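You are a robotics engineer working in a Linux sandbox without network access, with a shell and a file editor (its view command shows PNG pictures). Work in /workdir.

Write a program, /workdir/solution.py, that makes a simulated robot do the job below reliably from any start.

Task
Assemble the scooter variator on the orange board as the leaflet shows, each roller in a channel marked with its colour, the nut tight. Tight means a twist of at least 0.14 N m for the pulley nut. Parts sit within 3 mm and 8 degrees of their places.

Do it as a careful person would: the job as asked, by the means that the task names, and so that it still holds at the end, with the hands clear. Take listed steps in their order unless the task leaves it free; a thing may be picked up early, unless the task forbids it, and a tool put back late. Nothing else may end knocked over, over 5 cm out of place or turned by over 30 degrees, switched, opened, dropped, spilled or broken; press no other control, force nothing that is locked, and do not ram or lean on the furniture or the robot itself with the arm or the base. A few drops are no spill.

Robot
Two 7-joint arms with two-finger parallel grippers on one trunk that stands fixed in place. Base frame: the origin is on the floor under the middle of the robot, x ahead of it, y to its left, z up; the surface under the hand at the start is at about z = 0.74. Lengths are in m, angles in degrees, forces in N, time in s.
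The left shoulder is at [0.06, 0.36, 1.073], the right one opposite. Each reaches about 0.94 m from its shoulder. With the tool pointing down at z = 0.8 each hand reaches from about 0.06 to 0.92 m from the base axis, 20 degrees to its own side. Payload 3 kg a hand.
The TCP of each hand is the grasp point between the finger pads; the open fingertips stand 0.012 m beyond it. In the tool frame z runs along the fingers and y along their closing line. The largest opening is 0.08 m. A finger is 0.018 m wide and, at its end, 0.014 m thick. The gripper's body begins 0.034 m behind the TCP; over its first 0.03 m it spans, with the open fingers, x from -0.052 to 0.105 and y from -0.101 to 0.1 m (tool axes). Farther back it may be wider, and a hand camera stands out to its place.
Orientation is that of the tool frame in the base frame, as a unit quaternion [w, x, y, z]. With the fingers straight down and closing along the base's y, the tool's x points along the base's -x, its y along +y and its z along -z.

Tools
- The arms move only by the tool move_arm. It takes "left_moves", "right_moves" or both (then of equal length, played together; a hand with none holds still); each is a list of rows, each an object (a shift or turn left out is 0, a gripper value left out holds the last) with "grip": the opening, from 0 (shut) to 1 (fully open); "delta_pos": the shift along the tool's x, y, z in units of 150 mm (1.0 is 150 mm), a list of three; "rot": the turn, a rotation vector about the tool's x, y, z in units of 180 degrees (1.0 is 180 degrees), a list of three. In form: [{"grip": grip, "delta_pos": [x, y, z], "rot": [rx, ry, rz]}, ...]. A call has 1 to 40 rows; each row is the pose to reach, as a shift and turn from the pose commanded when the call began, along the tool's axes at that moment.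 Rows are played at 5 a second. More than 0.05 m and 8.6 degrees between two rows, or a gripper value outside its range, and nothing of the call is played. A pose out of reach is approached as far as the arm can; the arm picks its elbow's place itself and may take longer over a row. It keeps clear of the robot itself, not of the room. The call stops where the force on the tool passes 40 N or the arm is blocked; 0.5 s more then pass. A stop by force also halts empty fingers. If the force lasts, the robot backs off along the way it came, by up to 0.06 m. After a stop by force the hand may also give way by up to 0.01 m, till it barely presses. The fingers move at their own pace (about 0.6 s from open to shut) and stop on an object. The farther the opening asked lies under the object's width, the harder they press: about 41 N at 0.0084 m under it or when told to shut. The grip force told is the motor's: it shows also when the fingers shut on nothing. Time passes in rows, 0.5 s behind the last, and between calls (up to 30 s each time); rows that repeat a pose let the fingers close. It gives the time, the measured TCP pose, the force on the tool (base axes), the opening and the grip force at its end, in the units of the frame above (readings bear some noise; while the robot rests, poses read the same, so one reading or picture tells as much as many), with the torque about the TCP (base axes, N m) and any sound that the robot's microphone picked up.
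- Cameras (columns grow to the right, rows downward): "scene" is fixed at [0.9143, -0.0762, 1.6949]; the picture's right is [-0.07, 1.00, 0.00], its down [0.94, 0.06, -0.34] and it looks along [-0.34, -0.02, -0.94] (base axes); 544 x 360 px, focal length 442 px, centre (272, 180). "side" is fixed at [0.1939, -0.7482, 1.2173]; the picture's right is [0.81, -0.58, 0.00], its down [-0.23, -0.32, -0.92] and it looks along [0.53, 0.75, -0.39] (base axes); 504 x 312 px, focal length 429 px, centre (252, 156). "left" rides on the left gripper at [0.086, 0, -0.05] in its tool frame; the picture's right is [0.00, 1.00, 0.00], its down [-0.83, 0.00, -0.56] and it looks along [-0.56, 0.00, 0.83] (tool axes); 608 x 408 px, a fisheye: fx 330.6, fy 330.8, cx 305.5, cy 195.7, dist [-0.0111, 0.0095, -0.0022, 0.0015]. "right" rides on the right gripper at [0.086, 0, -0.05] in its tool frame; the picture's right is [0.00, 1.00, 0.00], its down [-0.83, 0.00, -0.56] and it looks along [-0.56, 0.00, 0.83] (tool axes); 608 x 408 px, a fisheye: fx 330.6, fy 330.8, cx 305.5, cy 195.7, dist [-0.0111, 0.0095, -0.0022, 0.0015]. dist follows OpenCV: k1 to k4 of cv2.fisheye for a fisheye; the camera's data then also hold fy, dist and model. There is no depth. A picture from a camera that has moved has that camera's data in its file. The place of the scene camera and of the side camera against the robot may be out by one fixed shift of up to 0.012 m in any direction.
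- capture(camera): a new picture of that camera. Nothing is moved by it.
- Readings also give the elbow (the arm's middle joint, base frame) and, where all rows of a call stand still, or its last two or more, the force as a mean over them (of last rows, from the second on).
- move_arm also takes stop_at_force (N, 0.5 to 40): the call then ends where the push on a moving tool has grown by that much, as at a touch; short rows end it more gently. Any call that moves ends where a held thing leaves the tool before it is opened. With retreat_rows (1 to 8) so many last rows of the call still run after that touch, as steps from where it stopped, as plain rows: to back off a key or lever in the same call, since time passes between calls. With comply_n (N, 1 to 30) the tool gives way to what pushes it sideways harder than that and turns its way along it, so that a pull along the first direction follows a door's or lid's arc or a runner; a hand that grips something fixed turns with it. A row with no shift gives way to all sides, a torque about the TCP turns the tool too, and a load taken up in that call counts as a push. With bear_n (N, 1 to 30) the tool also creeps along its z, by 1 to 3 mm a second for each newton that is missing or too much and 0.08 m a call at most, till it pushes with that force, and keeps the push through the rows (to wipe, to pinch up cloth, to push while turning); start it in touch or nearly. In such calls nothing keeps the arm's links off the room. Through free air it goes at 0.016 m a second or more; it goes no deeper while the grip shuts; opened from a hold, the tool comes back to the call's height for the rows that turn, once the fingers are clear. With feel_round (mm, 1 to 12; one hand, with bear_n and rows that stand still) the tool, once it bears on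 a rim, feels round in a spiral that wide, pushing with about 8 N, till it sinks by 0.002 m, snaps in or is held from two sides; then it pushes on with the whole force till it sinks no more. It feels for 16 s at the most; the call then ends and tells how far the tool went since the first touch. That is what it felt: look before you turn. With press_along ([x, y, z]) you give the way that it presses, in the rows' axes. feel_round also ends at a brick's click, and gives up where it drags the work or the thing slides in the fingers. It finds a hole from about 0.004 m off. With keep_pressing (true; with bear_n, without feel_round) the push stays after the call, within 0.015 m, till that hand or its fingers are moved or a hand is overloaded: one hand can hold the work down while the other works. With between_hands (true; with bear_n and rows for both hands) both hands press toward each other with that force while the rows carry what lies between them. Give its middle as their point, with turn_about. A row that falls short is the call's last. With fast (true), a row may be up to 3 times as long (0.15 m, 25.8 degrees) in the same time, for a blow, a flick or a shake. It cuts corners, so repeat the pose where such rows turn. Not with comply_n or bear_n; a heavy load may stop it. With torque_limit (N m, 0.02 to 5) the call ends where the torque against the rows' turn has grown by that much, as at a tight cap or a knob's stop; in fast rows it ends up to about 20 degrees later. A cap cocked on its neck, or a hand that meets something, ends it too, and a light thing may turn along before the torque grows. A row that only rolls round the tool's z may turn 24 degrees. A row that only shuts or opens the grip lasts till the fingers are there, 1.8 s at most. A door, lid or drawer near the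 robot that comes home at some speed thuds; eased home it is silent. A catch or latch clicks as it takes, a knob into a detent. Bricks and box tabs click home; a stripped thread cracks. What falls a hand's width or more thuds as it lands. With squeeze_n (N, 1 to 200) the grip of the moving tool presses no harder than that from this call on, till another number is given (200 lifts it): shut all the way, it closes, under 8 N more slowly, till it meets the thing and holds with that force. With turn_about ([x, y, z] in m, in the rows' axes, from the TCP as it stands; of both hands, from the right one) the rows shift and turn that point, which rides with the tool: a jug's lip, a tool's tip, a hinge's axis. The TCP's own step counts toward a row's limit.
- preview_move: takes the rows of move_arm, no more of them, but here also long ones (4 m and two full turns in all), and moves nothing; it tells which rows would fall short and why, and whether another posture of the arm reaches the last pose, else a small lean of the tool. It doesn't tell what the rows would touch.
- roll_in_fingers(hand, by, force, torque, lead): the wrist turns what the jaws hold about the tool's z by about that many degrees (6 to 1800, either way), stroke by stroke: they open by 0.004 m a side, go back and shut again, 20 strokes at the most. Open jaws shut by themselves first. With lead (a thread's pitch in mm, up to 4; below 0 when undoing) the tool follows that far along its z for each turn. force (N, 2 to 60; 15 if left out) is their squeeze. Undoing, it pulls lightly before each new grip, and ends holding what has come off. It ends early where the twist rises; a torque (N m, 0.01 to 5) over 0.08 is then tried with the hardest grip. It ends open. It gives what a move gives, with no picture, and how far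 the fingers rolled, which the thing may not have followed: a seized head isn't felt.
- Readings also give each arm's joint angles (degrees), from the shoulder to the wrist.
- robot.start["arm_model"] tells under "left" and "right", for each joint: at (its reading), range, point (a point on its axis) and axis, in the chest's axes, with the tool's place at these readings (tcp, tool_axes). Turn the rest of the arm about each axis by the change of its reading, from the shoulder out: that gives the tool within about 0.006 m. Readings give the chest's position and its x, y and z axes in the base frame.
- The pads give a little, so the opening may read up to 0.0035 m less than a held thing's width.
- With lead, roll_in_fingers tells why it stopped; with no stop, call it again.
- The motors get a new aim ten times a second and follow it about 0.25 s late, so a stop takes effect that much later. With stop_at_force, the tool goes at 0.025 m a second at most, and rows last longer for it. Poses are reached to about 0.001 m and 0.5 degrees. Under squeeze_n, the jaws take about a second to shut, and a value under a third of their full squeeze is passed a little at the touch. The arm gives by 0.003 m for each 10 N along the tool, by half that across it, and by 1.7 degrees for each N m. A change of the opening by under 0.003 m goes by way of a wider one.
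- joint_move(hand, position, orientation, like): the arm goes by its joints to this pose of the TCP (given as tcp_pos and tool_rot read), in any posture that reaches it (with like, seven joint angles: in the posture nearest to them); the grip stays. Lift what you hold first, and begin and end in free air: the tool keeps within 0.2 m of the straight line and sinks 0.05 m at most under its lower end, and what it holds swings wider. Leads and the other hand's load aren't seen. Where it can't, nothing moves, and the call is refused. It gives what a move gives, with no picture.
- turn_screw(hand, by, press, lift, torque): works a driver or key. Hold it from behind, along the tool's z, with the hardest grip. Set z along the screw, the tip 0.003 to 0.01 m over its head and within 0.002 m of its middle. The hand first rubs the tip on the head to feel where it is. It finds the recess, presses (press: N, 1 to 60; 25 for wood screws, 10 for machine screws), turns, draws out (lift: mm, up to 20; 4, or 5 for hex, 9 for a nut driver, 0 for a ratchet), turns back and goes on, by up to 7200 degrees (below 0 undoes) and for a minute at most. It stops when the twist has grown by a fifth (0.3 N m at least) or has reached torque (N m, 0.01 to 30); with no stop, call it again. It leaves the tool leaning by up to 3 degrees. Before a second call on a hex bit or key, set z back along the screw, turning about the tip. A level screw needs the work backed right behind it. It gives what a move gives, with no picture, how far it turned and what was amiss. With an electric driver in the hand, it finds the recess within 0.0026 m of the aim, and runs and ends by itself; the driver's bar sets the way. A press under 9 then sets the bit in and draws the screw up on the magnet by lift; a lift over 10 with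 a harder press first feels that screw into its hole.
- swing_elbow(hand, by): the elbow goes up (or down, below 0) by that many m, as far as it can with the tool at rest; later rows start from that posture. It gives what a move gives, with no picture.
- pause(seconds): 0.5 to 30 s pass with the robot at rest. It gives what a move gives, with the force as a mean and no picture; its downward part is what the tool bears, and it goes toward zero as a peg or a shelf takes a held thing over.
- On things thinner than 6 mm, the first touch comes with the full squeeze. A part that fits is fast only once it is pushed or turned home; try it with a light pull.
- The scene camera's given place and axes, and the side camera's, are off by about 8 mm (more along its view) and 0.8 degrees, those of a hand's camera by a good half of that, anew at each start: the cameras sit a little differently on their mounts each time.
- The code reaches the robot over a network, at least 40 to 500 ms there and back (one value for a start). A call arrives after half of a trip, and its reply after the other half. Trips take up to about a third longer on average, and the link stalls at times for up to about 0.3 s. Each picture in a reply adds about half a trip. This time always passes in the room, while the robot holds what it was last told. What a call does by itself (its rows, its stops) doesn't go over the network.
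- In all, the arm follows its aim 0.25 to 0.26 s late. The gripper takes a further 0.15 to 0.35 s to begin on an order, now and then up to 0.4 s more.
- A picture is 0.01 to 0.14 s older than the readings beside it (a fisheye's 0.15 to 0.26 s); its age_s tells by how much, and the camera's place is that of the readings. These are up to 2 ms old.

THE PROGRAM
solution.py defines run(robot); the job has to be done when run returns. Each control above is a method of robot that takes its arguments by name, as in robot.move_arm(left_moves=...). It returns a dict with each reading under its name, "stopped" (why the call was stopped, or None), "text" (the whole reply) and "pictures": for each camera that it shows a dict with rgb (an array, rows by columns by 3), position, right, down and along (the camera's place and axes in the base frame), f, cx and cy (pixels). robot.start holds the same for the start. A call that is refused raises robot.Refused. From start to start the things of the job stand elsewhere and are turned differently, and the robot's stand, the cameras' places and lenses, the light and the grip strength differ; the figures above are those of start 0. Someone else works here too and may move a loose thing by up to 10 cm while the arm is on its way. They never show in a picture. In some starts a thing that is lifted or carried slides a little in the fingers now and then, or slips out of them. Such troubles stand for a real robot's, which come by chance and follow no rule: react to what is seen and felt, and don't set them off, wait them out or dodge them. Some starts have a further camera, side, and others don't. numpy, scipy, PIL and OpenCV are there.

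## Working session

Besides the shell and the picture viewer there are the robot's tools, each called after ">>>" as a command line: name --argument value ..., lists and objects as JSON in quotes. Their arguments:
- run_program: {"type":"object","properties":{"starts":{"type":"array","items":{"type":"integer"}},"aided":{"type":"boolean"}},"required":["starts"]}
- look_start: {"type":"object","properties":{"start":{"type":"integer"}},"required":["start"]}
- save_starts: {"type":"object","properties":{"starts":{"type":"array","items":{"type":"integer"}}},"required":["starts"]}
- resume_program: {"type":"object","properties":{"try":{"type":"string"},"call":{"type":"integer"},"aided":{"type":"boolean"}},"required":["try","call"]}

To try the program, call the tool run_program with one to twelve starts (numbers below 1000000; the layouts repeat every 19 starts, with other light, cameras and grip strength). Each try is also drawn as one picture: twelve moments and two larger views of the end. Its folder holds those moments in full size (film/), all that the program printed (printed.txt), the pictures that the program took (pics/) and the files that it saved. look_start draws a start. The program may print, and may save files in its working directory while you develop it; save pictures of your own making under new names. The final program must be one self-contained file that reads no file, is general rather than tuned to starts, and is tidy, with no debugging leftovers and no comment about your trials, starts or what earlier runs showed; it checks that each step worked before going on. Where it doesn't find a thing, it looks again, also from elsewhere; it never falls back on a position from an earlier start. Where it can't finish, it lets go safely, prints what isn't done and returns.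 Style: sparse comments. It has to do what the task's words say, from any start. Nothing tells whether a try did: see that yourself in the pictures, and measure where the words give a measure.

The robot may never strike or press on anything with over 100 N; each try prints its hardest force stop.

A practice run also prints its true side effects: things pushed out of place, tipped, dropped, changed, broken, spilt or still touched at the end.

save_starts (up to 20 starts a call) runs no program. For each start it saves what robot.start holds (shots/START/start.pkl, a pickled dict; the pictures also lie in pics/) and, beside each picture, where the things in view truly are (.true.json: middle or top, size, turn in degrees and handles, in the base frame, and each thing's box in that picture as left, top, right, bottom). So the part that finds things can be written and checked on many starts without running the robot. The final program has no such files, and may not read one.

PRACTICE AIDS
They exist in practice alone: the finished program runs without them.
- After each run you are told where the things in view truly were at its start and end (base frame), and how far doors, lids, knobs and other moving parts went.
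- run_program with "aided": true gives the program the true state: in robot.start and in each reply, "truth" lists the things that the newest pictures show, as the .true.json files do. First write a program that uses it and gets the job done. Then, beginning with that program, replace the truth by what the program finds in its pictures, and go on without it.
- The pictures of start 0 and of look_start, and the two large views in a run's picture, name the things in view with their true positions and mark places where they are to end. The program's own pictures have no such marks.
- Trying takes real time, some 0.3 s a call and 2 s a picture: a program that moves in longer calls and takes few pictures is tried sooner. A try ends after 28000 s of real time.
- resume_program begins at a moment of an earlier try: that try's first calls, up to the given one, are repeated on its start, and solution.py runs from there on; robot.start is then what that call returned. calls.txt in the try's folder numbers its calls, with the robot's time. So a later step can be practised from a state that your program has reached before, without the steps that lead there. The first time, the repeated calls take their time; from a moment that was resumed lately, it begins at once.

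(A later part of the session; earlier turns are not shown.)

```bash
cd /workdir/dev; cat src/3_room.py src/4_arm.py src/5_parts.py
```

```text
# ---------------------------------------------------------------- room

FLOOR_PLAN = Sheet((0.1, -0.8), (1.2, 0.8), 1 * MM)
HAND = [Box((-22, 22), (-101, 101), (-60, -34)), Box((-32, 32), (-103, 103), (-150, -60)),
        Box((-52, -32), (-19, 19), (-85, -45)), Box((32, 105), (-15, 15), (-100, -45)), Tube(0, 65, -280, -110)]
HAND_CLOUD = np.vstack([solid.cloud(step * MM) for solid, step in zip(HAND, (8, 12, 8, 8, 16))])
NEAR_HAND = np.vstack([solid.cloud(0.012) for solid in HAND[:4] + fingers(0.025).solids[2::3]] + [HAND[4].cloud(0.03)])
PADS = np.vstack([Box((-9, 9), (s * 0.01, s * 14), (-7, 12)).cloud(5 * MM) for s in (1, -1)])


@lru_cache(maxsize=None)
def finger_cloud(gap_mm):
    return np.vstack([solid.cloud(2.5 * MM) for solid in fingers(gap_mm * MM).solids])


def cells(points):
    index = np.round((points[..., :2] - FLOOR_PLAN.low) / FLOOR_PLAN.step).astype(np.int32)
    return np.clip(index[..., 0], 0, FLOOR_PLAN.shape[0] - 1), np.clip(index[..., 1], 0, FLOOR_PLAN.shape[1] - 1)


class Terrain:
    """The height of whatever stands on the table. With a floor, the hand also keeps over things not yet seen."""

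    def __init__(self, ground, bodies, floor=0.0):
        self.heights, self.floor = ground.copy(), floor
        for body in bodies:
            points = apply(body.pose, body.shape.cloud)
            np.maximum.at(self.heights, cells(points), points[:, 2].astype(np.float32))
        self.widened = {}

    def under(self, points, margin):
        """The highest thing within margin (mm) of each point."""
        if margin not in self.widened:
            size = 2 * margin + 1
            outline = cv2.MORPH_ELLIPSE if 1 < margin < 6 else cv2.MORPH_RECT
            self.widened[margin] = cv2.dilate(self.heights, cv2.getStructuringElement(outline, (size, size)))
        return self.widened[margin][cells(points)]

    def room(self, points, margin):
        return (points[:, 2] - self.under(points, margin)).min()

    def clearance(self, tool, gap, margin, load=None):
        """How far the hand, with what it holds, could sink before it met something."""
        tips, body = apply(tool, finger_cloud(round(gap / MM))), apply(tool, HAND_CLOUD)
        rooms = [self.room(tips, margin), self.room(body, margin + 5) - 4 * MM, tips[:, 2].min() - self.floor]
        if load is not None:
            rooms.append(self.room(apply(tool @ load.pose, load.shape.sparse_cloud), margin + 1))
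        return min(rooms)

    def shades(self, place, eye):
        """Whether something stands between the place and the eye."""
        start = np.append(place[:2], max(place[2] + 8 * MM, self.under(place, 3) - 8 * MM))
        ray = start + unit(eye - start) * np.arange(0.015, np.linalg.norm(eye - start), 0.002)[:, None]
        return self.room(ray, 3) < 0


class Space:
    """The distance from the terrain of any point near a place; it is negative inside."""

    def __init__(self, terrain, place):
        self.step, self.low = 2.5 * MM, np.array([*place[:2] - 0.17, TABLE - 0.011])
        xs, ys, zs = (low + np.arange(n) * self.step for low, n in zip(self.low, (137, 137, 90)))
        solid = terrain.under(grid(xs, ys), 0).reshape(len(xs), len(ys), 1) > zs
        self.field = (ndimage.distance_transform_edt(~solid) - ndimage.distance_transform_edt(solid) + solid - 0.5) * self.step

    def room(self, clouds):
        return np.array([ndimage.map_coordinates(self.field, ((cloud - self.low) / self.step).T, order=1, mode="nearest").min()
                         for cloud in clouds])


def stereo_points(left, right):
    """The points that two views from side by side show."""
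    across = unit(right.eye - left.eye)
    down = unit(np.cross(left.camera[:3, 2], across))
    focal, widest = 220, 112
    v, u = np.mgrid[-180:200, -330 - widest:330]
    rays = np.dstack([u / focal, v / focal, np.ones(u.shape)]) @ np.array([across, down, np.cross(across, down)])
    images, masks = [], []
    for view in (left, right):
        uv = view.pixels(rays @ view.camera[:3, :3])
        images.append(view.sample(uv, cv2.GaussianBlur(view.rgb, (0, 0), 0.8)))
        masks.append(cv2.erode(view.sample(uv, view.mask()), np.ones((9, 9))) > 250)
    matcher = cv2.StereoSGBM_create(16, widest - 16, 5, P1=600, P2=4800, disp12MaxDiff=1, uniquenessRatio=12,
                                    speckleWindowSize=300, speckleRange=1, mode=cv2.STEREO_SGBM_MODE_HH)
    disparity = matcher.compute(*images) / 16
    match = np.clip(np.arange(u.shape[1]) - disparity.astype(int), 0, u.shape[1] - 1)
    good = (disparity > 17) & masks[0] & np.take_along_axis(masks[1], match, 1)
    return left.eye + rays[good] * (np.linalg.norm(right.eye - left.eye) * focal / disparity[good, None])


def background(pairs, pulley, leaflet=None):
    """The heights of the bulky things on the table, the pulley left out."""
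    coarse = 4
    shape = -(-np.array(FLOOR_PLAN.shape) // coarse)
    heights = np.zeros(shape, np.float32)
    for pair in pairs:
        points = stereo_points(*pair)
        keep = (np.abs(points[:, 2] - TABLE - 0.14) < 0.16) & (np.linalg.norm(points - pair[0].eye, axis=1) < 0.55)
        keep &= (np.linalg.norm(points[:, :2] - pulley[:2, 3], axis=1) > 0.085) | (points[:, 2] > pulley[2, 3] + 0.12)
        if leaflet is not None:
            behind, aside, _ = apply(inverse(leaflet), points).T
            keep &= (behind < -0.03) | (np.abs(aside) > 0.255)
        index, z = np.ravel_multi_index([i // coarse for i in cells(points[keep])], shape), points[keep, 2]
        count, total, squares = (np.bincount(index, w, shape.prod()).reshape(shape) for w in (None, z, z * z))
        top = (total + np.sqrt(np.abs(squares * count - total ** 2))) / np.maximum(count, 1)
        heights = np.maximum(heights, cv2.medianBlur((top * (count > 2)).astype(np.float32), 3))
    for operation, size in ((cv2.MORPH_CLOSE, 3), (cv2.MORPH_OPEN, 7), (cv2.MORPH_CLOSE, 7)):
        heights = cv2.morphologyEx(heights, operation, cv2.getStructuringElement(cv2.MORPH_ELLIPSE, (size, size)))
    heights[heights < TABLE + 0.032] = TABLE
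    return np.kron(heights, np.ones((coarse, coarse), np.float32))[:FLOOR_PLAN.shape[0], :FLOOR_PLAN.shape[1]]


def off_board(board, points):
    """How far the points lie outside the board's outline."""
    return (np.abs(apply(inverse(board), points)[..., :2]) - np.array(BOARD_CORNERS[0]) * MM).max(-1)


def fixtures(board, leaflet):
    """The heights of the table, the board and the leaflet."""
    points = grid(FLOOR_PLAN.xs, FLOOR_PLAN.ys, [TABLE])
    heights = np.where(off_board(board, points) < 0, BOARD_TOP, TABLE)
    if leaflet is not None:
        behind, aside, _ = apply(inverse(leaflet), points).T
        slope = np.minimum(behind / -leaflet[2, 0], 0.27) * (np.abs(aside) < 0.211) * (behind < 0.18)
        heights = np.maximum(heights, TABLE + slope)
    return heights.reshape(FLOOR_PLAN.shape).astype(np.float32)


# ---------------------------------------------------------------- arms

DOWN = np.diag([-1.0, 1.0, -1.0])
OPEN = 0.08
UPPER_ARM, FOREARM, LONGEST_STRETCH = 0.3266, 0.3928, 0.708
WIDEST_TWIST = 140
TIGHT = 0.21


class Trouble(Exception):
    """A step didn't go as planned and may be tried again; place is where things need another look."""

    def __init__(self, message, place=None):
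        super().__init__(message)
        self.place = place


class Stuck(Exception):
    """The job can't go on."""


def attitude(yaw, tilt=0):
    """The fingers point down; a positive tilt raises the camera's side of the hand."""
    return turn(Z, yaw) @ DOWN @ turn(Y, tilt)


def lean(poses):
    return angle(poses[..., :3, 2], -Z)


def from_quaternion(q):
    w, v = q[0], np.array(q[1:], float)
    return rotation(unit(v) * 2 * np.arctan2(np.linalg.norm(v), w))


def between(a, b, share):
    spin = rotation_vector(b[:3, :3] @ a[:3, :3].T)
    return frame(rotation(spin * share) @ a[:3, :3], a[:3, 3] + (b - a)[:3, 3] * share)


def steps_between(a, b, length):
    """Poses from a to b, one for each row; the rows are short where they sink toward the things on the table."""
    sinking = min(a[2, 3], TABLE + 0.17) - b[2, 3]
    if sinking > MM and a[2, 3] > TABLE + 0.19:
        middle = between(a, b, 1 - sinking / (a - b)[2, 3])
        return steps_between(a, middle, length) + steps_between(middle, b, length)
    n = max(1, int(np.ceil(max(distance(a, b) / length, twist_between(a, b) / 8, sinking / 0.008) - 1e-3)))
    return [between(a, b, s) for s in np.arange(1, n + 1) / n]


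class Arm:
    def __init__(self, robot, side):
        self.robot, self.side = robot, side
        self.sign = 1 if side == "left" else -1
        self.reading = robot.start
        first_joint = np.array(robot.start["arm_model"][side]["point"][0])
        self.shoulder = robot.start["chest position"] + first_joint @ np.array(robot.start["chest axes"])
        self.rest = frame(DOWN, (0.44, self.sign * 0.48, 1.07))
        self.mount = NOMINAL_MOUNT.copy()
        self.calibrated = False
        self.aim = self.pose
        self.load = None
        self.regrip = False
        self.failures = []

    @property
    def pose(self):
        return frame(from_quaternion(self.reading[self.side + "_tool_rot"]), self.reading[self.side + "_tcp_pos"])

    @property
    def gap(self):
        return self.reading[self.side + "_finger_gap"]

    @property
    def cramped(self):
        """Whether the elbow has wandered far from its place over the arm."""
        return abs(self.reading[self.side + "_joint angles"][2]) > 35

    def straighten(self):
        try:
            self.reading = self.robot.joint_move(hand=self.side, position=self.rest[:3, 3].tolist(),
                                                 orientation=[0, 0, 1, 0], like=[-17, -25, 0, 145, 0, 60, 0])
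        except self.robot.Refused:
            self.reading = self.robot.swing_elbow(hand=self.side, by=0.3)
        self.aim = self.pose

    def heading(self, places):
        return np.degrees(np.arctan2(places[..., 1] - self.shoulder[1], places[..., 0] - self.shoulder[0]))

    def twist(self, poses):
        """How far the wrist is turned from the middle of its range."""
        yaw = np.degrees(np.arctan2(-poses[..., 1, 0] - poses[..., 0, 1], poses[..., 1, 1] - poses[..., 0, 0]))
        return (yaw - self.heading(poses[..., :3, 3]) + 45 * self.sign + 180) % 360 - 180

    def twisted(self, place, twist, axis=-Z):
        return frame(swing(-Z, axis) @ attitude(self.heading(place) + twist - 45 * self.sign), place)

    def wrist(self, poses):
        """With the elbow over the arm: how far the wrist is from the shoulder, and its three joints' angles."""
        x, z = poses[..., :3, 0], poses[..., :3, 2]
        offset = poses[..., :3, 3] - 0.207 * z - self.shoulder
        hinge = unit(np.cross(Z, offset))
        for _ in range(3):
            centre = offset - 0.088 * unit(np.cross(z, hinge))
            stretch = np.linalg.norm(centre, axis=-1, keepdims=True)
            dip = np.arccos(np.clip((stretch ** 2 + FOREARM ** 2 - UPPER_ARM ** 2) / (2 * stretch * FOREARM), -1, 1)) + 0.21
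            side = unit(np.cross(Z, centre))
            forearm = (np.cos(dip) * centre + np.sin(dip) * np.cross(side, centre)) / stretch
            hinge = unit(np.cross(forearm, z))
            hinge *= np.sign(dot(hinge, side))[..., None]
        return (stretch[..., 0], bearing(side, hinge, forearm), bearing(forearm, z, hinge),
                (bearing(np.cross(hinge, z), x, -z) + 45 * self.sign + 180) % 360 - 180)

    def strain(self, poses):
        """A cost for each pose that grows toward the arm's limits, and is infinite beyond them."""
        stretch, roll, bend, twist = self.wrist(poses)
        roll, twist = np.abs(roll), np.maximum(np.abs(twist), np.abs(self.twist(poses)) - 15)
        cost = (lean(poses) / 25) ** 2 + np.maximum(stretch - 0.67, 0) / 0.02 + np.maximum(twist - 110, 0) / 30
        cost += np.maximum(15 - bend, 0) / 15 + np.maximum(roll - 35, 0) / 20
        for failed in self.failures:
            cost += 8 * np.exp(-(((poses - failed)[..., :3, :] / (0.5, 0.5, 0.5, 0.07)) ** 2).sum((-1, -2)))
        beyond = (stretch > LONGEST_STRETCH) | (stretch < 0.25) | (twist > WIDEST_TWIST) | (bend < -18) | (roll > 70)
        return np.where(beyond, np.inf, cost)

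    def sweep(self, start, end):
        """Poses from start to end, turning the way that the wrist can go."""
        twists = self.twist(np.array([start, end]))
        n = int(max(distance(start, end) / 0.03, abs(twists[1] - twists[0]) / 7, angle(start[:3, 2], end[:3, 2]) / 7)) + 1
        blends = [start + (end - start) * s for s in np.arange(n + 1) / n]
        return [self.twisted(T[:3, 3], twist, T[:3, 2]) for T, twist in zip(blends, np.linspace(*twists, n + 1))]

    def rows(self, poses):
        local = [inverse(self.aim) @ pose for pose in poses]
        return [{"delta_pos": (T[:3, 3] / 0.15).tolist(), "rot": (rotation_vector(T[:3, :3]) / np.pi).tolist()}
                for T in local]

    def call(self, control, **arguments):
        try:
            self.reading = getattr(self.robot, control)(**arguments)
        except self.robot.Refused as refusal:
            raise Trouble(f"the {self.side} arm refused a move: {refusal}")
        if self.load and self.gap < 4 * MM:
            name, self.load, self.aim = self.load.kind.name, None, self.pose
            raise Trouble(f"the {name} slipped out of the fingers", self.aim[:3, 3])
        return self.reading["stopped"]

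    def follow(self, poses, step=0.045, gap=None, settle=0, **options):
        """Goes through the poses, and returns why it was stopped, if it was."""
        path = [p for a, b in zip([self.aim] + poses, poses) for p in steps_between(a, b, step)]
        path += path[-1:] * settle
        while path:
            count = next((k for k, p in enumerate(path[:40]) if twist_between(p, self.aim) > 160), 40)
            batch, path = path[:count], path[count:]
            rows = self.rows(batch)
            if gap is not None:
                rows = [dict(row, grip=float(np.clip(gap / OPEN, 0, 1))) for row in rows]
            stopped = self.call("move_arm", **{self.side + "_moves": rows}, **options)
            here, there = self.pose, batch[-1]
            self.aim = frame((there if twist_between(here, there) < 0.8 else here)[:3, :3],
                             (here if stopped or distance(here, there) > 2.5 * MM else there)[:3, 3])
            if stopped or not options and (distance(here, there) > 0.01 or twist_between(here, there) > 3):
                return stopped or "out of reach"
        return None

    def go(self, poses, **options):
        stopped = self.follow(poses, **options)
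        if stopped:
            self.failures.append(poses[-1])
            raise Trouble(f"the {self.side} arm was stopped: {stopped}", None if stopped == "out of reach" else self.aim[:3, 3])

    def slide(self, by, **options):
        return self.follow([shifted(self.aim, by)], **options)

    def align(self, target, within):
        """Creeps onto the target, till the error along each of its axes is within so many mm."""
        for gain in (1, 0.7, 0.6, 0.6, 0.5, 0.5, 0.5, 0.5):
            here = self.pose
            shift = (target - here)[:3, 3]
            spin = rotation_vector(target[:3, :3] @ here[:3, :3].T)
            if (np.abs(shift @ target[:3, :3]) < np.array(within) * MM).all() and np.linalg.norm(spin) < 0.006:
                return
            self.go([frame(rotation(spin * gain) @ self.aim[:3, :3], self.aim[:3, 3] + shift * gain)], stop_at_force=8)
        if distance(self.pose, target) > 2.5 * MM or twist_between(self.pose, target) > 1.5:
            self.failures.append(target)
            raise Trouble(f"the {self.side} arm doesn't get to its place")

    def grip(self, gap):
        self.follow([self.aim], gap=gap, settle=2)

    def roll(self, degrees, lead):
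        """Turns the nut between the fingers; returns how far they rolled and whether it got tight."""
        stopped = self.call("roll_in_fingers", hand=self.side, by=degrees, lead=float(lead), force=20, torque=TIGHT)
        self.aim = self.pose
        return self.reading.get("fingers rolled", 0), "torque asked" in str(stopped)

    def look(self):
        self.call("pause", seconds=0.5)
        picture = self.robot.capture(camera=self.side)["pictures"][self.side]
        return View(picture, self.pose, self.gap, self.mount)


# ---------------------------------------------------------------- parts

FINGERTIP = 12 * MM
ALL_ROUND = range(0, 360, 15)
FLIP = turn(X, 180)


class Hold:
    """A family of grips: the lines along which the fingers close, the points that they close on,
    and how far (mm) the fingertips may reach past those points, best first. In a tight corner
    the fingers may close at a slant to those lines, and so turn the part square."""

    def __init__(self, lines, width, depths, seats=True, points=((0, 0, 0),), sideways=(0,), slant=8):
        self.lines, self.width, self.depths, self.seats = np.array(lines), width * MM, depths, seats
        self.points, self.sideways, self.slant = np.array(points) * MM, sideways, slant

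    def grips(self, shape):
        for closing in self.lines:
            toward = -Z if abs(closing[2]) < 0.5 else unit(np.cross(closing, Y))
            base = np.c_[np.cross(closing, toward), closing, toward]
            for tilt, point, (rank, depth), side in product(range(0, 360, 10), self.points, enumerate(self.depths), self.sideways):
                R = base @ turn(Y, tilt)
                tool = frame(R, point - R @ (side * MM, 0, FINGERTIP - depth * MM))
                x, y, z = apply(inverse(tool), shape.sparse_cloud).T
                width = 2 * np.abs(y[(np.abs(x) < 10 * MM) & (z < FINGERTIP + MM)]).max()
                if width < self.width + 7 * MM and z.min() > -28 * MM:
                    yield tool, width, 0.3 * rank + abs(side) / 5, self.seats


def across(yaws):
    return [turn(Z, yaw) @ X for yaw in yaws]


class Kind:
    """A sort of part. It rests on one of its faces, given by their normals; a round part also on its side."""

    def __init__(self, name, shape, yaws, holds, faces, wanted, drop, flips=True, steepest=35, within=(0.5, 0.5, 1.2),
                 tint="plain"):
        self.name, self.shape, self.holds, self.drop, self.steepest = name, shape, holds, drop * MM, steepest
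        self.faces, self.wanted, self.within = np.array(faces), np.array(wanted), within
        self.tint = tint
        self.round = yaws is ALL_ROUND
        turns = [turn(Z, yaw) for yaw in (range(0, 360, 5) if self.round else yaws)]
        self.symmetries = np.array([frame(R @ F) for R in turns for F in ([EYE, FLIP] if flips else [EYE])])

    @cached_property
    def grips(self):
        """Tool poses in the part's frame, with the width held, a cost, and whether the grip serves to seat it."""
        return [np.array(column) for column in zip(*(grip for hold in self.holds for grip in hold.grips(self.shape)))]

    def like(self, pose, model):
        """The same pose, described as nearly like the model as the part's symmetry allows."""
        options = pose @ self.symmetries
        return options[np.einsum("nij,ij->n", options[:, :3, :3], model[:3, :3]).argmax()]

    def tidy(self, pose):
        """Describes a round part that lies on its side with its x level."""
        axis = pose[:3, 2]
        if not self.round or abs(axis[2]) > 0.9:
            return pose
        x = unit(np.cross(Z, axis))
        return frame(np.c_[x, np.cross(axis, x), axis], pose[:3, 3])


ENDS = [Z, -Z]
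RIM = across(range(0, 360, 5))
ROLLER_HOLDS = [Hold(ENDS, 18, (-6,)), Hold(ENDS, 18, (3, -2, -6), seats=False, sideways=(0, -7, 7)),
                Hold(across(ALL_ROUND), 23, (5, 7, 3.5), seats=False, sideways=(0, -5, 5))]
YELLOW_ROLLER, BLUE_ROLLER = (Kind(f"{colour} roller", ROLLER, ALL_ROUND, ROLLER_HOLDS, ENDS + RIM, RIM,
                                   drop=9.6, within=(1, 0.3, 1.2), tint=colour)
                              for colour in ("yellow", "blue"))
DRIVE_SLEEVE = Kind("drive sleeve", SLEEVE, ALL_ROUND,
                    [Hold(across(ALL_ROUND), 24, (5, 8), points=[(0, 0, 16), (0, 0, -16)]),
                     Hold(across(ALL_ROUND), 24, (5, 8), seats=False), Hold(ENDS, 44, (5, 8, 3), seats=False)],
                    ENDS + RIM, ENDS + RIM, drop=48, steepest=65)
SLIDE_GUIDE = Kind("slide guide", GUIDE, [0],
                   [Hold([Y, -Y], 14.4, (4.5, 3, 1.5), sideways=(0, -4, 4, -7, 7)),
                    Hold([*EYE, *-EYE], 14.4, (4.5, 3, 1.5, -1), seats=False, sideways=(0, -3, 3, -6, 6), slant=42)],
                   ENDS + across(range(0, 360, 90)), ENDS, drop=3, steepest=25, within=(0.8, 0.3, 1.2))
RAMP_PLATE = Kind("ramp plate", PLATE, THIRDS, [Hold(across(ALL_ROUND), 29.4, (3.5, 2, 0.5), points=[(0, 0, 8)])],
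                  [-Z], [-Z], drop=5, flips=False, tint=None)
THICK_WASHER = Kind("washer", WASHER, ALL_ROUND, [Hold(across(ALL_ROUND), 28.8, (4, 2.5, 0.7))], ENDS, ENDS, drop=9)
PULLEY_NUT = Kind("nut", NUT, range(0, 360, 60),
                  [Hold(across(SIXTHS), 19, (3.5, 2)), Hold(ENDS, 10.8, (4, 2), seats=False),
                   Hold(across(SIXTHS), 19, (3.5, 2), seats=False, sideways=(-4, 4))],
                  ENDS + across(SIXTHS), ENDS, drop=4, steepest=2.5)
KINDS = RAMP_PLATE, YELLOW_ROLLER, BLUE_ROLLER, SLIDE_GUIDE, DRIVE_SLEEVE, THICK_WASHER, PULLEY_NUT


class Part(Body):
    def __init__(self, kind, pose):
        super().__init__(kind.shape, pose)
        self.kind = kind


class Seat:
    """Where a part belongs, in the pulley's frame."""

    def __init__(self, kind, pose):
        self.kind, self.pose, self.filled = kind, pose, False


def on_pulley(yaw, radius, height, R=EYE):
    return frame(turn(Z, yaw)) @ frame(R, (radius * MM, 0, height * MM))


def make_seats(channels):
    """The seats, grouped in the order of the leaflet's steps. The yellow channels are listed first."""
    lying = turn(X, 90)
    rollers = [[Seat(kind, on_pulley(yaw, 31.3, 61.5, lying)) for yaw in yaws]
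               for kind, yaws in ((YELLOW_ROLLER, channels[:3]), (BLUE_ROLLER, channels[3:]))]
    return rollers + [[Seat(DRIVE_SLEEVE, on_pulley(0, 0, 51))],
                      [Seat(SLIDE_GUIDE, on_pulley(yaw, 51.6, 79)) for yaw in THIRDS],
                      [Seat(RAMP_PLATE, on_pulley(0, 0, 73.3))],
                      [Seat(THICK_WASHER, on_pulley(0, 0, 87.8))],
                      [Seat(PULLEY_NUT, on_pulley(0, 0, 94.7))]]
```

```bash
cd /workdir/dev; cat src/6_finding.py src/7_plans.py
```

```text
# ---------------------------------------------------------------- finding

LIKELY, CERTAIN = 0.45, 0.58


@lru_cache(maxsize=None)
def orientations(kind, tilted):
    """The ways in which a part can lie flat, or if tilted, all its ways to lie."""
    step = min(np.degrees(3 * MM / kind.shape.radius), 15) * (1.5 if tilted else 1)
    faces = kind.faces
    if tilted:
        slopes = np.arange(step, 20 if kind is RAMP_PLATE else 180, step)
        faces = [turn(Z, yaw) @ turn(X, slope) @ -Z
                 for slope in slopes for yaw in np.arange(0, 360, step / np.sin(np.radians(slope)))]
    kept, alike = [], kind.symmetries[:, :3, :3]
    known = np.zeros((0, 9))
    for face, yaw in product(faces, np.arange(0, 360, step)):
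        R = turn(Z, yaw) @ (FLIP if face[2] > 0.999 else swing(face, -Z))
        if not kept or (known @ R.ravel()).max() < 1 + 2 * np.cos(np.radians(0.7 * step)):
            kept.append(R)
            known = np.vstack([known, (R @ alike).reshape(-1, 9)])
    return [frame(R, (0, 0, -(kind.shape.sparse_cloud @ R[2]).min())) for R in kept]


def identify(kind, place, views, others, tilted=False, heights=None):
    """The best fit of a part of that kind near the place, with its underside at one of the heights."""
    if heights is None:
        heights = TABLE + MM * np.array((0, 5, 10) if tilted else (0, 12, 21) if len(kind.faces) < 3 else (0, 12))
    poses = [shifted(pose, (*place[:2], heights[0])) for pose in orientations(kind, tilted)]
    shifts = level_shifts(0.024 if kind is DRIVE_SLEEVE else 0.015, 1.5 * MM, heights - heights[0])
    starts = scan(kind.shape, poses, shifts, views, others)
    return best_fit(kind.shape, starts, views, others, widths=(8, 6) * (kind is RAMP_PLATE) + (4, 2.5, 1.5, 1.5))


def has_colour(kind, pose, views, others):
    points = apply(pose, kind.shape.sparse_cloud * 0.85)
    colours = np.vstack([view.colours(points)[view.sees(points, others)] for view in views] + [np.ones(3)])
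    red, green, blue = (colours / (colours.sum(1, keepdims=True) + 1)).T
    shares = {"blue": np.mean(blue > red + 0.08), "yellow": np.mean((green > blue + 0.17) & (green > 0.355)),
              "plain": np.mean((np.abs(blue - red) < 0.3) & (blue < red + 0.08)) / 2}
    return kind.tint is None or shares[kind.tint] >= max(0.2, *shares.values())


def rests_on(support, shape, pose):
    core = apply(pose, shape.sparse_cloud * 0.75)
    sunk = np.mean(core[:, 2] < support.under(core, 1) - 3 * MM)
    return sunk < 0.1 and support.room(apply(pose, shape.sparse_cloud), 3) < 5 * MM


def recognise(place, views, others, kinds, support=None, **options):
    """The part that fits best near the place, and how well it fits."""
    best, found, fits = Fit(np.eye(4)), None, {}
    for kind in kinds if views else ():
        if kind.shape not in fits:
            fits[kind.shape] = identify(kind, place, views, others, **options)
        fit = fits[kind.shape]
        if (fit.evidence > best.evidence and fit.count > 50 and has_colour(kind, fit.pose, views, others)
                and (support is None or rests_on(support, kind.shape, fit.pose))):
            best, found = fit, Part(kind, kind.tidy(fit.pose))
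    return found, best.quality


def covers(parts, place):
    clouds = [apply(part.pose, part.shape.sparse_cloud) for part in parts]
    return any(np.linalg.norm(cloud[:, :2] - place[:2], axis=1).min() < 7 * MM for cloud in clouds)


def sort_channels(pulley, views):
    """The bearings of the channels, from the yellowest mark to the bluest."""
    marks = np.array([(pulley @ frame(turn(Z, yaw)) @ MARK)[:3, 3] for yaw in SIXTHS])
    blueness = []
    for view in views:
        colours = view.colours(marks)
        hidden = ~view.sees(marks + 0.5 * MM * Z, [Body(PULLEY, pulley)])
        blueness.append(np.ma.array((colours[:, 2] - colours[:, 0]) / (colours.sum(1) + 30), mask=hidden))
    return np.array(SIXTHS)[np.argsort(np.ma.median(np.ma.array(blueness), 0).filled(0))]


def find_board(views, others):
    sheet = Sheet(*WORKSPACE, 4 * MM)
    layers = []
    for view in views:
        uv, seen = sheet.pixels(view, BOARD_TOP, others)
        image = view.sample(uv).astype(np.float32)
        layers.append(np.ma.array((image[..., 0] - image[..., 1]) / (image.sum(2) + 30), mask=seen == 0))
    orange = np.ma.median(np.ma.array(layers), 0).filled(0).astype(np.float32)
    found = []
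    for yaw in range(-24, 25, 3):
        u, v = (grid(*[np.arange(-90, 91) * sheet.step / MM] * 2, [0]) @ turn(Z, yaw)).T[:2].reshape(2, 181, 181)
        outside = np.maximum(np.abs(u) - BOARD_CORNERS[0][0], np.abs(v) - BOARD_CORNERS[0][1])
        match = cv2.filter2D(orange, -1, (-np.sign(outside) * (np.abs(outside) < 20)).astype(np.float32))
        found += [(score, frame(turn(Z, yaw), (*xy, BOARD_TOP))) for xy, score in sheet.peaks(match, 0.1, 1)]
    start = max(found, key=lambda item: item[0])[1]
    return refine(BOARD, start, views, others, widths=(8, 5, 3, 2), spread=np.array([0.01, 0.01, 1e-4, 1e-4, 1e-4, 0.1]))


def find_leaflet(views, board, others):
    poses = [board @ frame(turn(Z, yaw) @ turn(Y, 30.3), (0.165, y, TABLE - BOARD_TOP))
             for y in span(-0.11, 0.11, 0.01) for yaw in (-3, 0, 3)]
    starts = scan(LEAFLET, poses, grid(span(-0.03, 0.03, 2 * MM), span(-4 * MM, 4 * MM, 2 * MM), [0]), views, others, keep=5)
    spread = np.array([0.01, 0.01, 1e-4, 1e-4, 0.003, 0.1])
    fit = best_fit(LEAFLET, starts, views, others, widths=(6, 4, 2.5, 1.5), spread=spread)
    return fit.pose if fit.quality > 0.4 else None


def spot(views, terrain, known, board, area, count):
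    """The places where something small and unknown stands out in most views; the clearest, near the board, first."""
    sheet = Sheet(*area, 2 * MM)
    points = grid(sheet.xs, sheet.ys, [BOARD_TOP + 3 * MM])
    neutral = (np.indices(sheet.shape).sum(0) % 2 * 255).astype(np.uint8)[..., None]
    total, weights = 0, 5
    for view in views:
        uv, seen = sheet.pixels(view, points[0, 2], known)
        image = view.sample(uv, cv2.GaussianBlur(view.rgb, (0, 0), 0.7))
        usual = cv2.medianBlur(np.where(seen[..., None], image, neutral), 31).astype(np.float32)
        change = np.log(image + np.float32(15)) - np.log(usual + 15)
        light = change.mean(2)
        contrast = np.hypot(np.linalg.norm(change - light[..., None], axis=2), 0.4 * light)
        rays = view.eye - points
        for height in (0.05, 0.065, 0.085, 0.11):
            passing = points + rays * height / rays[:, 2:]
            seen *= (terrain.under(passing, 1) < passing[:, 2] - 0.012).reshape(sheet.shape)
        weight = seen / np.linalg.norm(rays, axis=1).reshape(sheet.shape) ** 4
        total += weight * np.sqrt(cv2.GaussianBlur(np.minimum(contrast, 0.6) * seen, (0, 0), 2.5))
        weights += weight
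    prior = np.interp(terrain.under(points, 1) - TABLE, (0.025, 0.03, 0.065, 0.07), (1, 0.6, 0.6, 0))
    prior *= np.interp(off_board(board, points), (0.08, 0.22), (1, 0.5))
    salience = (total / weights * prior.reshape(sheet.shape)).astype(np.float32)
    return [np.append(xy, points[0, 2]) for xy, _ in sheet.peaks(salience, 0.01, count)]


# ---------------------------------------------------------------- planning

SLACK = 6 * MM
APPROACHES = ((14 * MM, 4, 0.0), (9 * MM, 2, 0.8), (4.5 * MM, 1, 2.5))


class Plan:
    """A grip on a part: the tool's pose in the part's frame, the width held, and the opening on the way there.
    A grip in a tight corner also has the line of the part along which the fingers end up, and the hand's room."""

    def __init__(self, cost, arm, part, grip, width, opening, closing=None, room=None):
        self.cost, self.arm, self.part, self.grip = cost, arm, part, grip
        self.width, self.opening, self.room = width, opening, room
        self.closing = grip[:3, 1] if closing is None else closing


def pickups(arm, part, terrain, seating):
    """The grips that the arm can reach without touching anything, with their costs, the plainest first."""
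    grips, widths, costs, seats = part.kind.grips
    tools = part.pose @ grips
    costs = costs + arm.strain(tools) + 4 * np.abs(tools[:, 2, 1])
    if distance(arm.aim, part.pose) < 0.09:
        costs += np.minimum(np.linalg.norm(tools[:, :3, :3] - arm.aim[:3, :3], axis=(1, 2)) * 3, 1.5)
    costs[(lean(tools) > 58) | (np.abs(tools[:, 2, 1]) > 0.6) | (seating & ~seats)] = np.inf
    for k in np.argsort(costs)[:np.isfinite(costs).sum()]:
        if terrain.clearance(tools[k], widths[k] + APPROACHES[-1][0], 1) > 0.6 * MM:
            extra, penalty = next((extra, penalty) for extra, margin, penalty in APPROACHES
                                  if terrain.clearance(tools[k], widths[k] + extra, margin) > 0.6 * MM)
            yield costs[k], penalty, grips[k], widths[k], widths[k] + extra


def release_height(tool, width, terrain):
    """How far over the tool's pose the fingers have room to open."""
    return max(0, 0.5 * MM - min(terrain.clearance(tool, gap, 1) for gap in (width, width + SLACK)))


def delivery(arm, kind, grip, width, pulley, seats, terrain, spare=0.0):
    """The best way to a seat with that grip: its cost, the part's pose in the seat, and the seat."""
    best = np.inf, None, None
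    for seat in seats:
        goals = seat.pose @ kind.symmetries
        tools = pulley @ goals @ grip
        costs = arm.strain(tools) + np.abs(arm.twist(tools)) / 300
        costs[lean(goals @ grip) > kind.steepest] = np.inf
        for k in np.argsort(costs):
            if costs[k] >= best[0]:
                break
            lift = release_height(tools[k], width, terrain)
            if lift < kind.drop - spare and costs[k] + lift / 0.006 < best[0]:
                best = costs[k] + lift / 0.006, goals[k], seat
    return best


def seating_plan(arm, part, terrain, pulley, seats):
    best, known = None, {}
    for cost, penalty, grip, width, opening in pickups(arm, part, terrain, seating=True):
        if best and cost >= best.cost - min(found[0] for found in known.values()) + 1:
            break
        key = np.round(np.append(grip[2], np.hypot(*grip[:2, 3])) if part.kind.round else grip, 4) + 0.0
        if key.tobytes() not in known:
            known[key.tobytes()] = delivery(arm, part.kind, grip, width, pulley, seats, terrain, spare=1.1 * MM)
        more, _, seat = known[key.tobytes()]
        if seat and (not best or cost + penalty + more < best.cost):
            best = Plan(cost + penalty + more, arm, part, grip, width, opening)
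    return best


def free_spot(terrain, near):
    """A level place with room for the hand all round, in easy reach of both arms."""
    spots = grid(span(0.42, 0.66, 0.02), span(-0.3, 0.3, 0.02), [0])
    spots[:, 2] = terrain.under(spots, 1)
    level = terrain.under(spots, 30) - np.min([terrain.under(spots + by, 1) for by in level_shifts(0.03, 0.03)], 0) < MM
    crowded = sum(terrain.under(spots, reach) > spots[:, 2] + height for reach, height in ((60, 0.002), (100, 0.03), (135, 0.03)))
    return spots[np.argmin(np.linalg.norm(spots - near, axis=1) + crowded + 10 * ~level)]


def set_down(arm, kind, grip, width, spot, terrain):
    """The best way to put a part down with that grip: its cost, and the part's pose at the release."""
    tools = np.array([frame(arm.twisted(spot, twist)[:3, :3] @ turn(Y, tilt), spot)
                      for twist in range(-90, 91, 45) for tilt in range(-30, 56, 5)])
    goals = tools @ inverse(grip)
    below = -goals[:, 2, :3]
    askew, unwanted = (np.degrees(np.arccos(np.clip((below @ faces.T).max(1), -1, 1))) for faces in (kind.faces, kind.wanted))
    costs = arm.strain(tools) / 2 + askew / 10 + 8 * (unwanted > askew + 1)
    costs[askew > (8 if kind.round or kind is RAMP_PLATE else 30)] = np.inf
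    for k in np.argsort(costs)[:np.isfinite(costs).sum()]:
        goal = frame(goals[k, :3, :3], spot)
        goal = shifted(goal, (spot[2] + 0.5 * MM - apply(goal, kind.shape.sparse_cloud)[:, 2].min()) * Z)
        lift = release_height(goal @ grip, width, terrain)
        if lift < 2 * MM:
            return costs[k], shifted(goal, lift * Z)
    return np.inf, None


def staging_plan(arm, part, terrain):
    """For a part that no grip would take to its seat: a way to a free spot, the right way up if it can be."""
    best, spot = None, free_spot(terrain, part.place)
    for cost, penalty, grip, width, opening in islice(pickups(arm, part, terrain, seating=False), 400):
        if best and cost >= best.cost:
            break
        more, goal = set_down(arm, part.kind, grip, width, spot, terrain)
        if goal is not None and (not best or cost + penalty + more < best.cost):
            best = Plan(cost + penalty + more, arm, part, grip, width, opening)
    return best


def slanted_grips(arm, part, hold, genes, terrain, space):
    """Genes give the lean, the yaw, the side and the depth of grips. Returns their costs, how far they are from
    being possible, the hand's room, the tool's poses, the openings, and the lines that the fingers end up on."""
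    R = (Rotation.from_rotvec(genes[:, :3] * (1, 1, 0)) * Rotation.from_rotvec(genes[:, :3] * Z)).as_matrix() @ DOWN
    side, depth = (np.interp(g, (-1, 1), (min(mm), max(mm))) for g, mm in zip(genes.T[3:], (hold.sideways, hold.depths)))
    point = apply(part.pose, hold.points[0])
    tools = np.tile(np.eye(4), (len(R), 1, 1))
    tools[:, :3, :3] = R
    tools[:, :3, 3] = point - R[..., 0] * side[:, None] * MM - R[..., 2] * (FINGERTIP - depth[:, None] * MM)
    closing = R[..., 1] @ part.pose[:3, :3]
    lines = hold.lines[(closing @ hold.lines.T).argmax(1)]
    slant, roll = angle(closing, lines), np.abs(R[:, 2, 1])
    openings = 2 * np.abs((part.shape.sparse_cloud[::2] - hold.points[0]) @ closing.T).max(0) + 7 * MM
    flaws = np.maximum(slant - hold.slant, 0) / 500 + np.maximum(roll - 0.38, 0) / 5 + 0.03 * np.isinf(arm.strain(tools))
    hopeful = np.argsort(flaws)[:2500]
    for gaps in (openings[hopeful, None, None], hold.width):
        tips = (PADS + np.sign(PADS * Y) * gaps / 2) @ R[hopeful].transpose(0, 2, 1) + tools[hopeful, None, :3, 3]
        flaws[hopeful] += np.maximum((terrain.under(tips, 1) - tips[..., 2]).max(1) + MM, 0)
    rooms = np.full(len(R), -0.1)
    rooms[hopeful] = space.room(apply(tool, NEAR_HAND) for tool in tools[hopeful])
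    costs = 5 * flaws / MM - np.interp(rooms / MM, (-100, 4, 9), (-200, 8, 13)) - depth / 4 + np.abs(side) / 6
    return costs + (slant / 20) ** 2 + (roll / 0.25) ** 2, flaws, rooms, tools, openings, lines


def corner_plan(arm, part, terrain):
    """For a part in a tight corner: breeds grips of any yaw and lean toward the one that leaves the hand most room."""
    space, dice, plans = Space(terrain, part.place), np.random.default_rng(len(arm.failures)), []
    for hold in [hold for hold in part.kind.holds if not hold.seats] or part.kind.holds:
        genes = dice.uniform(-1, 1, (15000, 5)) * (0.75, 0.75, np.pi, 1, 1)
        costs, brood = slanted_grips(arm, part, hold, genes, terrain, space)[0], 1
        for generation, kept in enumerate((120, 100, 70, 50, 30, 20, 12, 8, 5, 3)):
            best = costs.reshape(-1, brood).argmin(1) + np.arange(0, len(costs), brood)
            brood = 600 // kept
            changes = dice.normal(0, 0.78 ** generation, (kept, brood, 5)) * (0.1, 0.1, 0.15, 0.7, 0.7)
            changes[:, 0] = 0
            genes = (genes[best[np.argsort(costs[best])[:kept]], None] + changes).reshape(-1, 5)
            costs, *facts = slanted_grips(arm, part, hold, genes, terrain, space)
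        flaw, room, tool, opening, closing = (fact[costs.argmin()] for fact in facts)
        if flaw < 0.3 * MM:
            plans.append(Plan(costs.min(), arm, part, inverse(part.pose) @ tool, hold.width, opening, closing, room))
    return min(plans, key=lambda plan: plan.cost, default=None)


def route(arm, target, gap, terrain):
    """A way to the target that rises no higher than it must."""
    poses = arm.sweep(arm.aim, target)
    heights = np.array([pose[2, 3] + max(0, 0.012 - terrain.clearance(pose, gap, 12, arm.load)) for pose in poses])
    heights[1:] = np.maximum(heights[1:], heights[:-1])
    heights[:-1] = np.maximum(heights[1:], heights[:-1])
    heights = np.minimum(np.maximum.accumulate(heights), np.maximum.accumulate(heights[::-1])[::-1])
    return [shifted(pose, (z - pose[2, 3]) * Z) for pose, z in zip(poses, heights)] + [target]


def viewpoint(arm, place, terrain, earlier=(), reach=0.17, near=None, twists=range(-135, 136, 15), tilts=(-25, -12, 0, 15, 30)):
    """A tool pose from which the camera sees the place, from another side than the earlier eyes did."""
    sight = arm.mount[:3, :3] @ turn(X, -18 if arm.load and arm.load.kind is RAMP_PLATE else 0) @ Z
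    inward = unit((arm.shoulder - place) * (1, 1, 0))
    tools = np.array([shifted(T, inward * back - T[:3, :3] @ (arm.mount[:3, 3] + sight * reach * farther))
                      for twist, tilt in product(twists, tilts) for T in [arm.twisted(place, twist) @ frame(turn(Y, tilt))]
                      for farther, back in product((1, 1.3, 1.7), (0, 0.04, 0.08))])
    cameras = tools @ arm.mount
    eyes = cameras[:, :3, 3]
    seen = np.einsum("nij,ni->nj", cameras[:, :3, :3], place - eyes)
    costs = arm.strain(tools) + np.linalg.norm(seen, axis=1) / reach * 3 + angle(place - eyes, tools[:, :3, :3] @ sight) / 15
    costs += np.abs(arm.twist(tools) - arm.twist(arm.aim if near is None else near)) / 90
    costs[np.abs(np.degrees(np.arctan2(seen[:, 1], seen[:, 2])) - 7) > 19] = np.inf
    for eye in earlier:
        costs += np.maximum(40 - angle(eyes - place, eye - place), 0) / 6
    for k in np.argsort(costs)[:np.isfinite(costs).sum()]:
        if terrain.clearance(tools[k], OPEN, 12, arm.load) > 0.012 and not terrain.shades(place, eyes[k]):
            return tools[k]
    raise Trouble("there is no clear view of the place")
```

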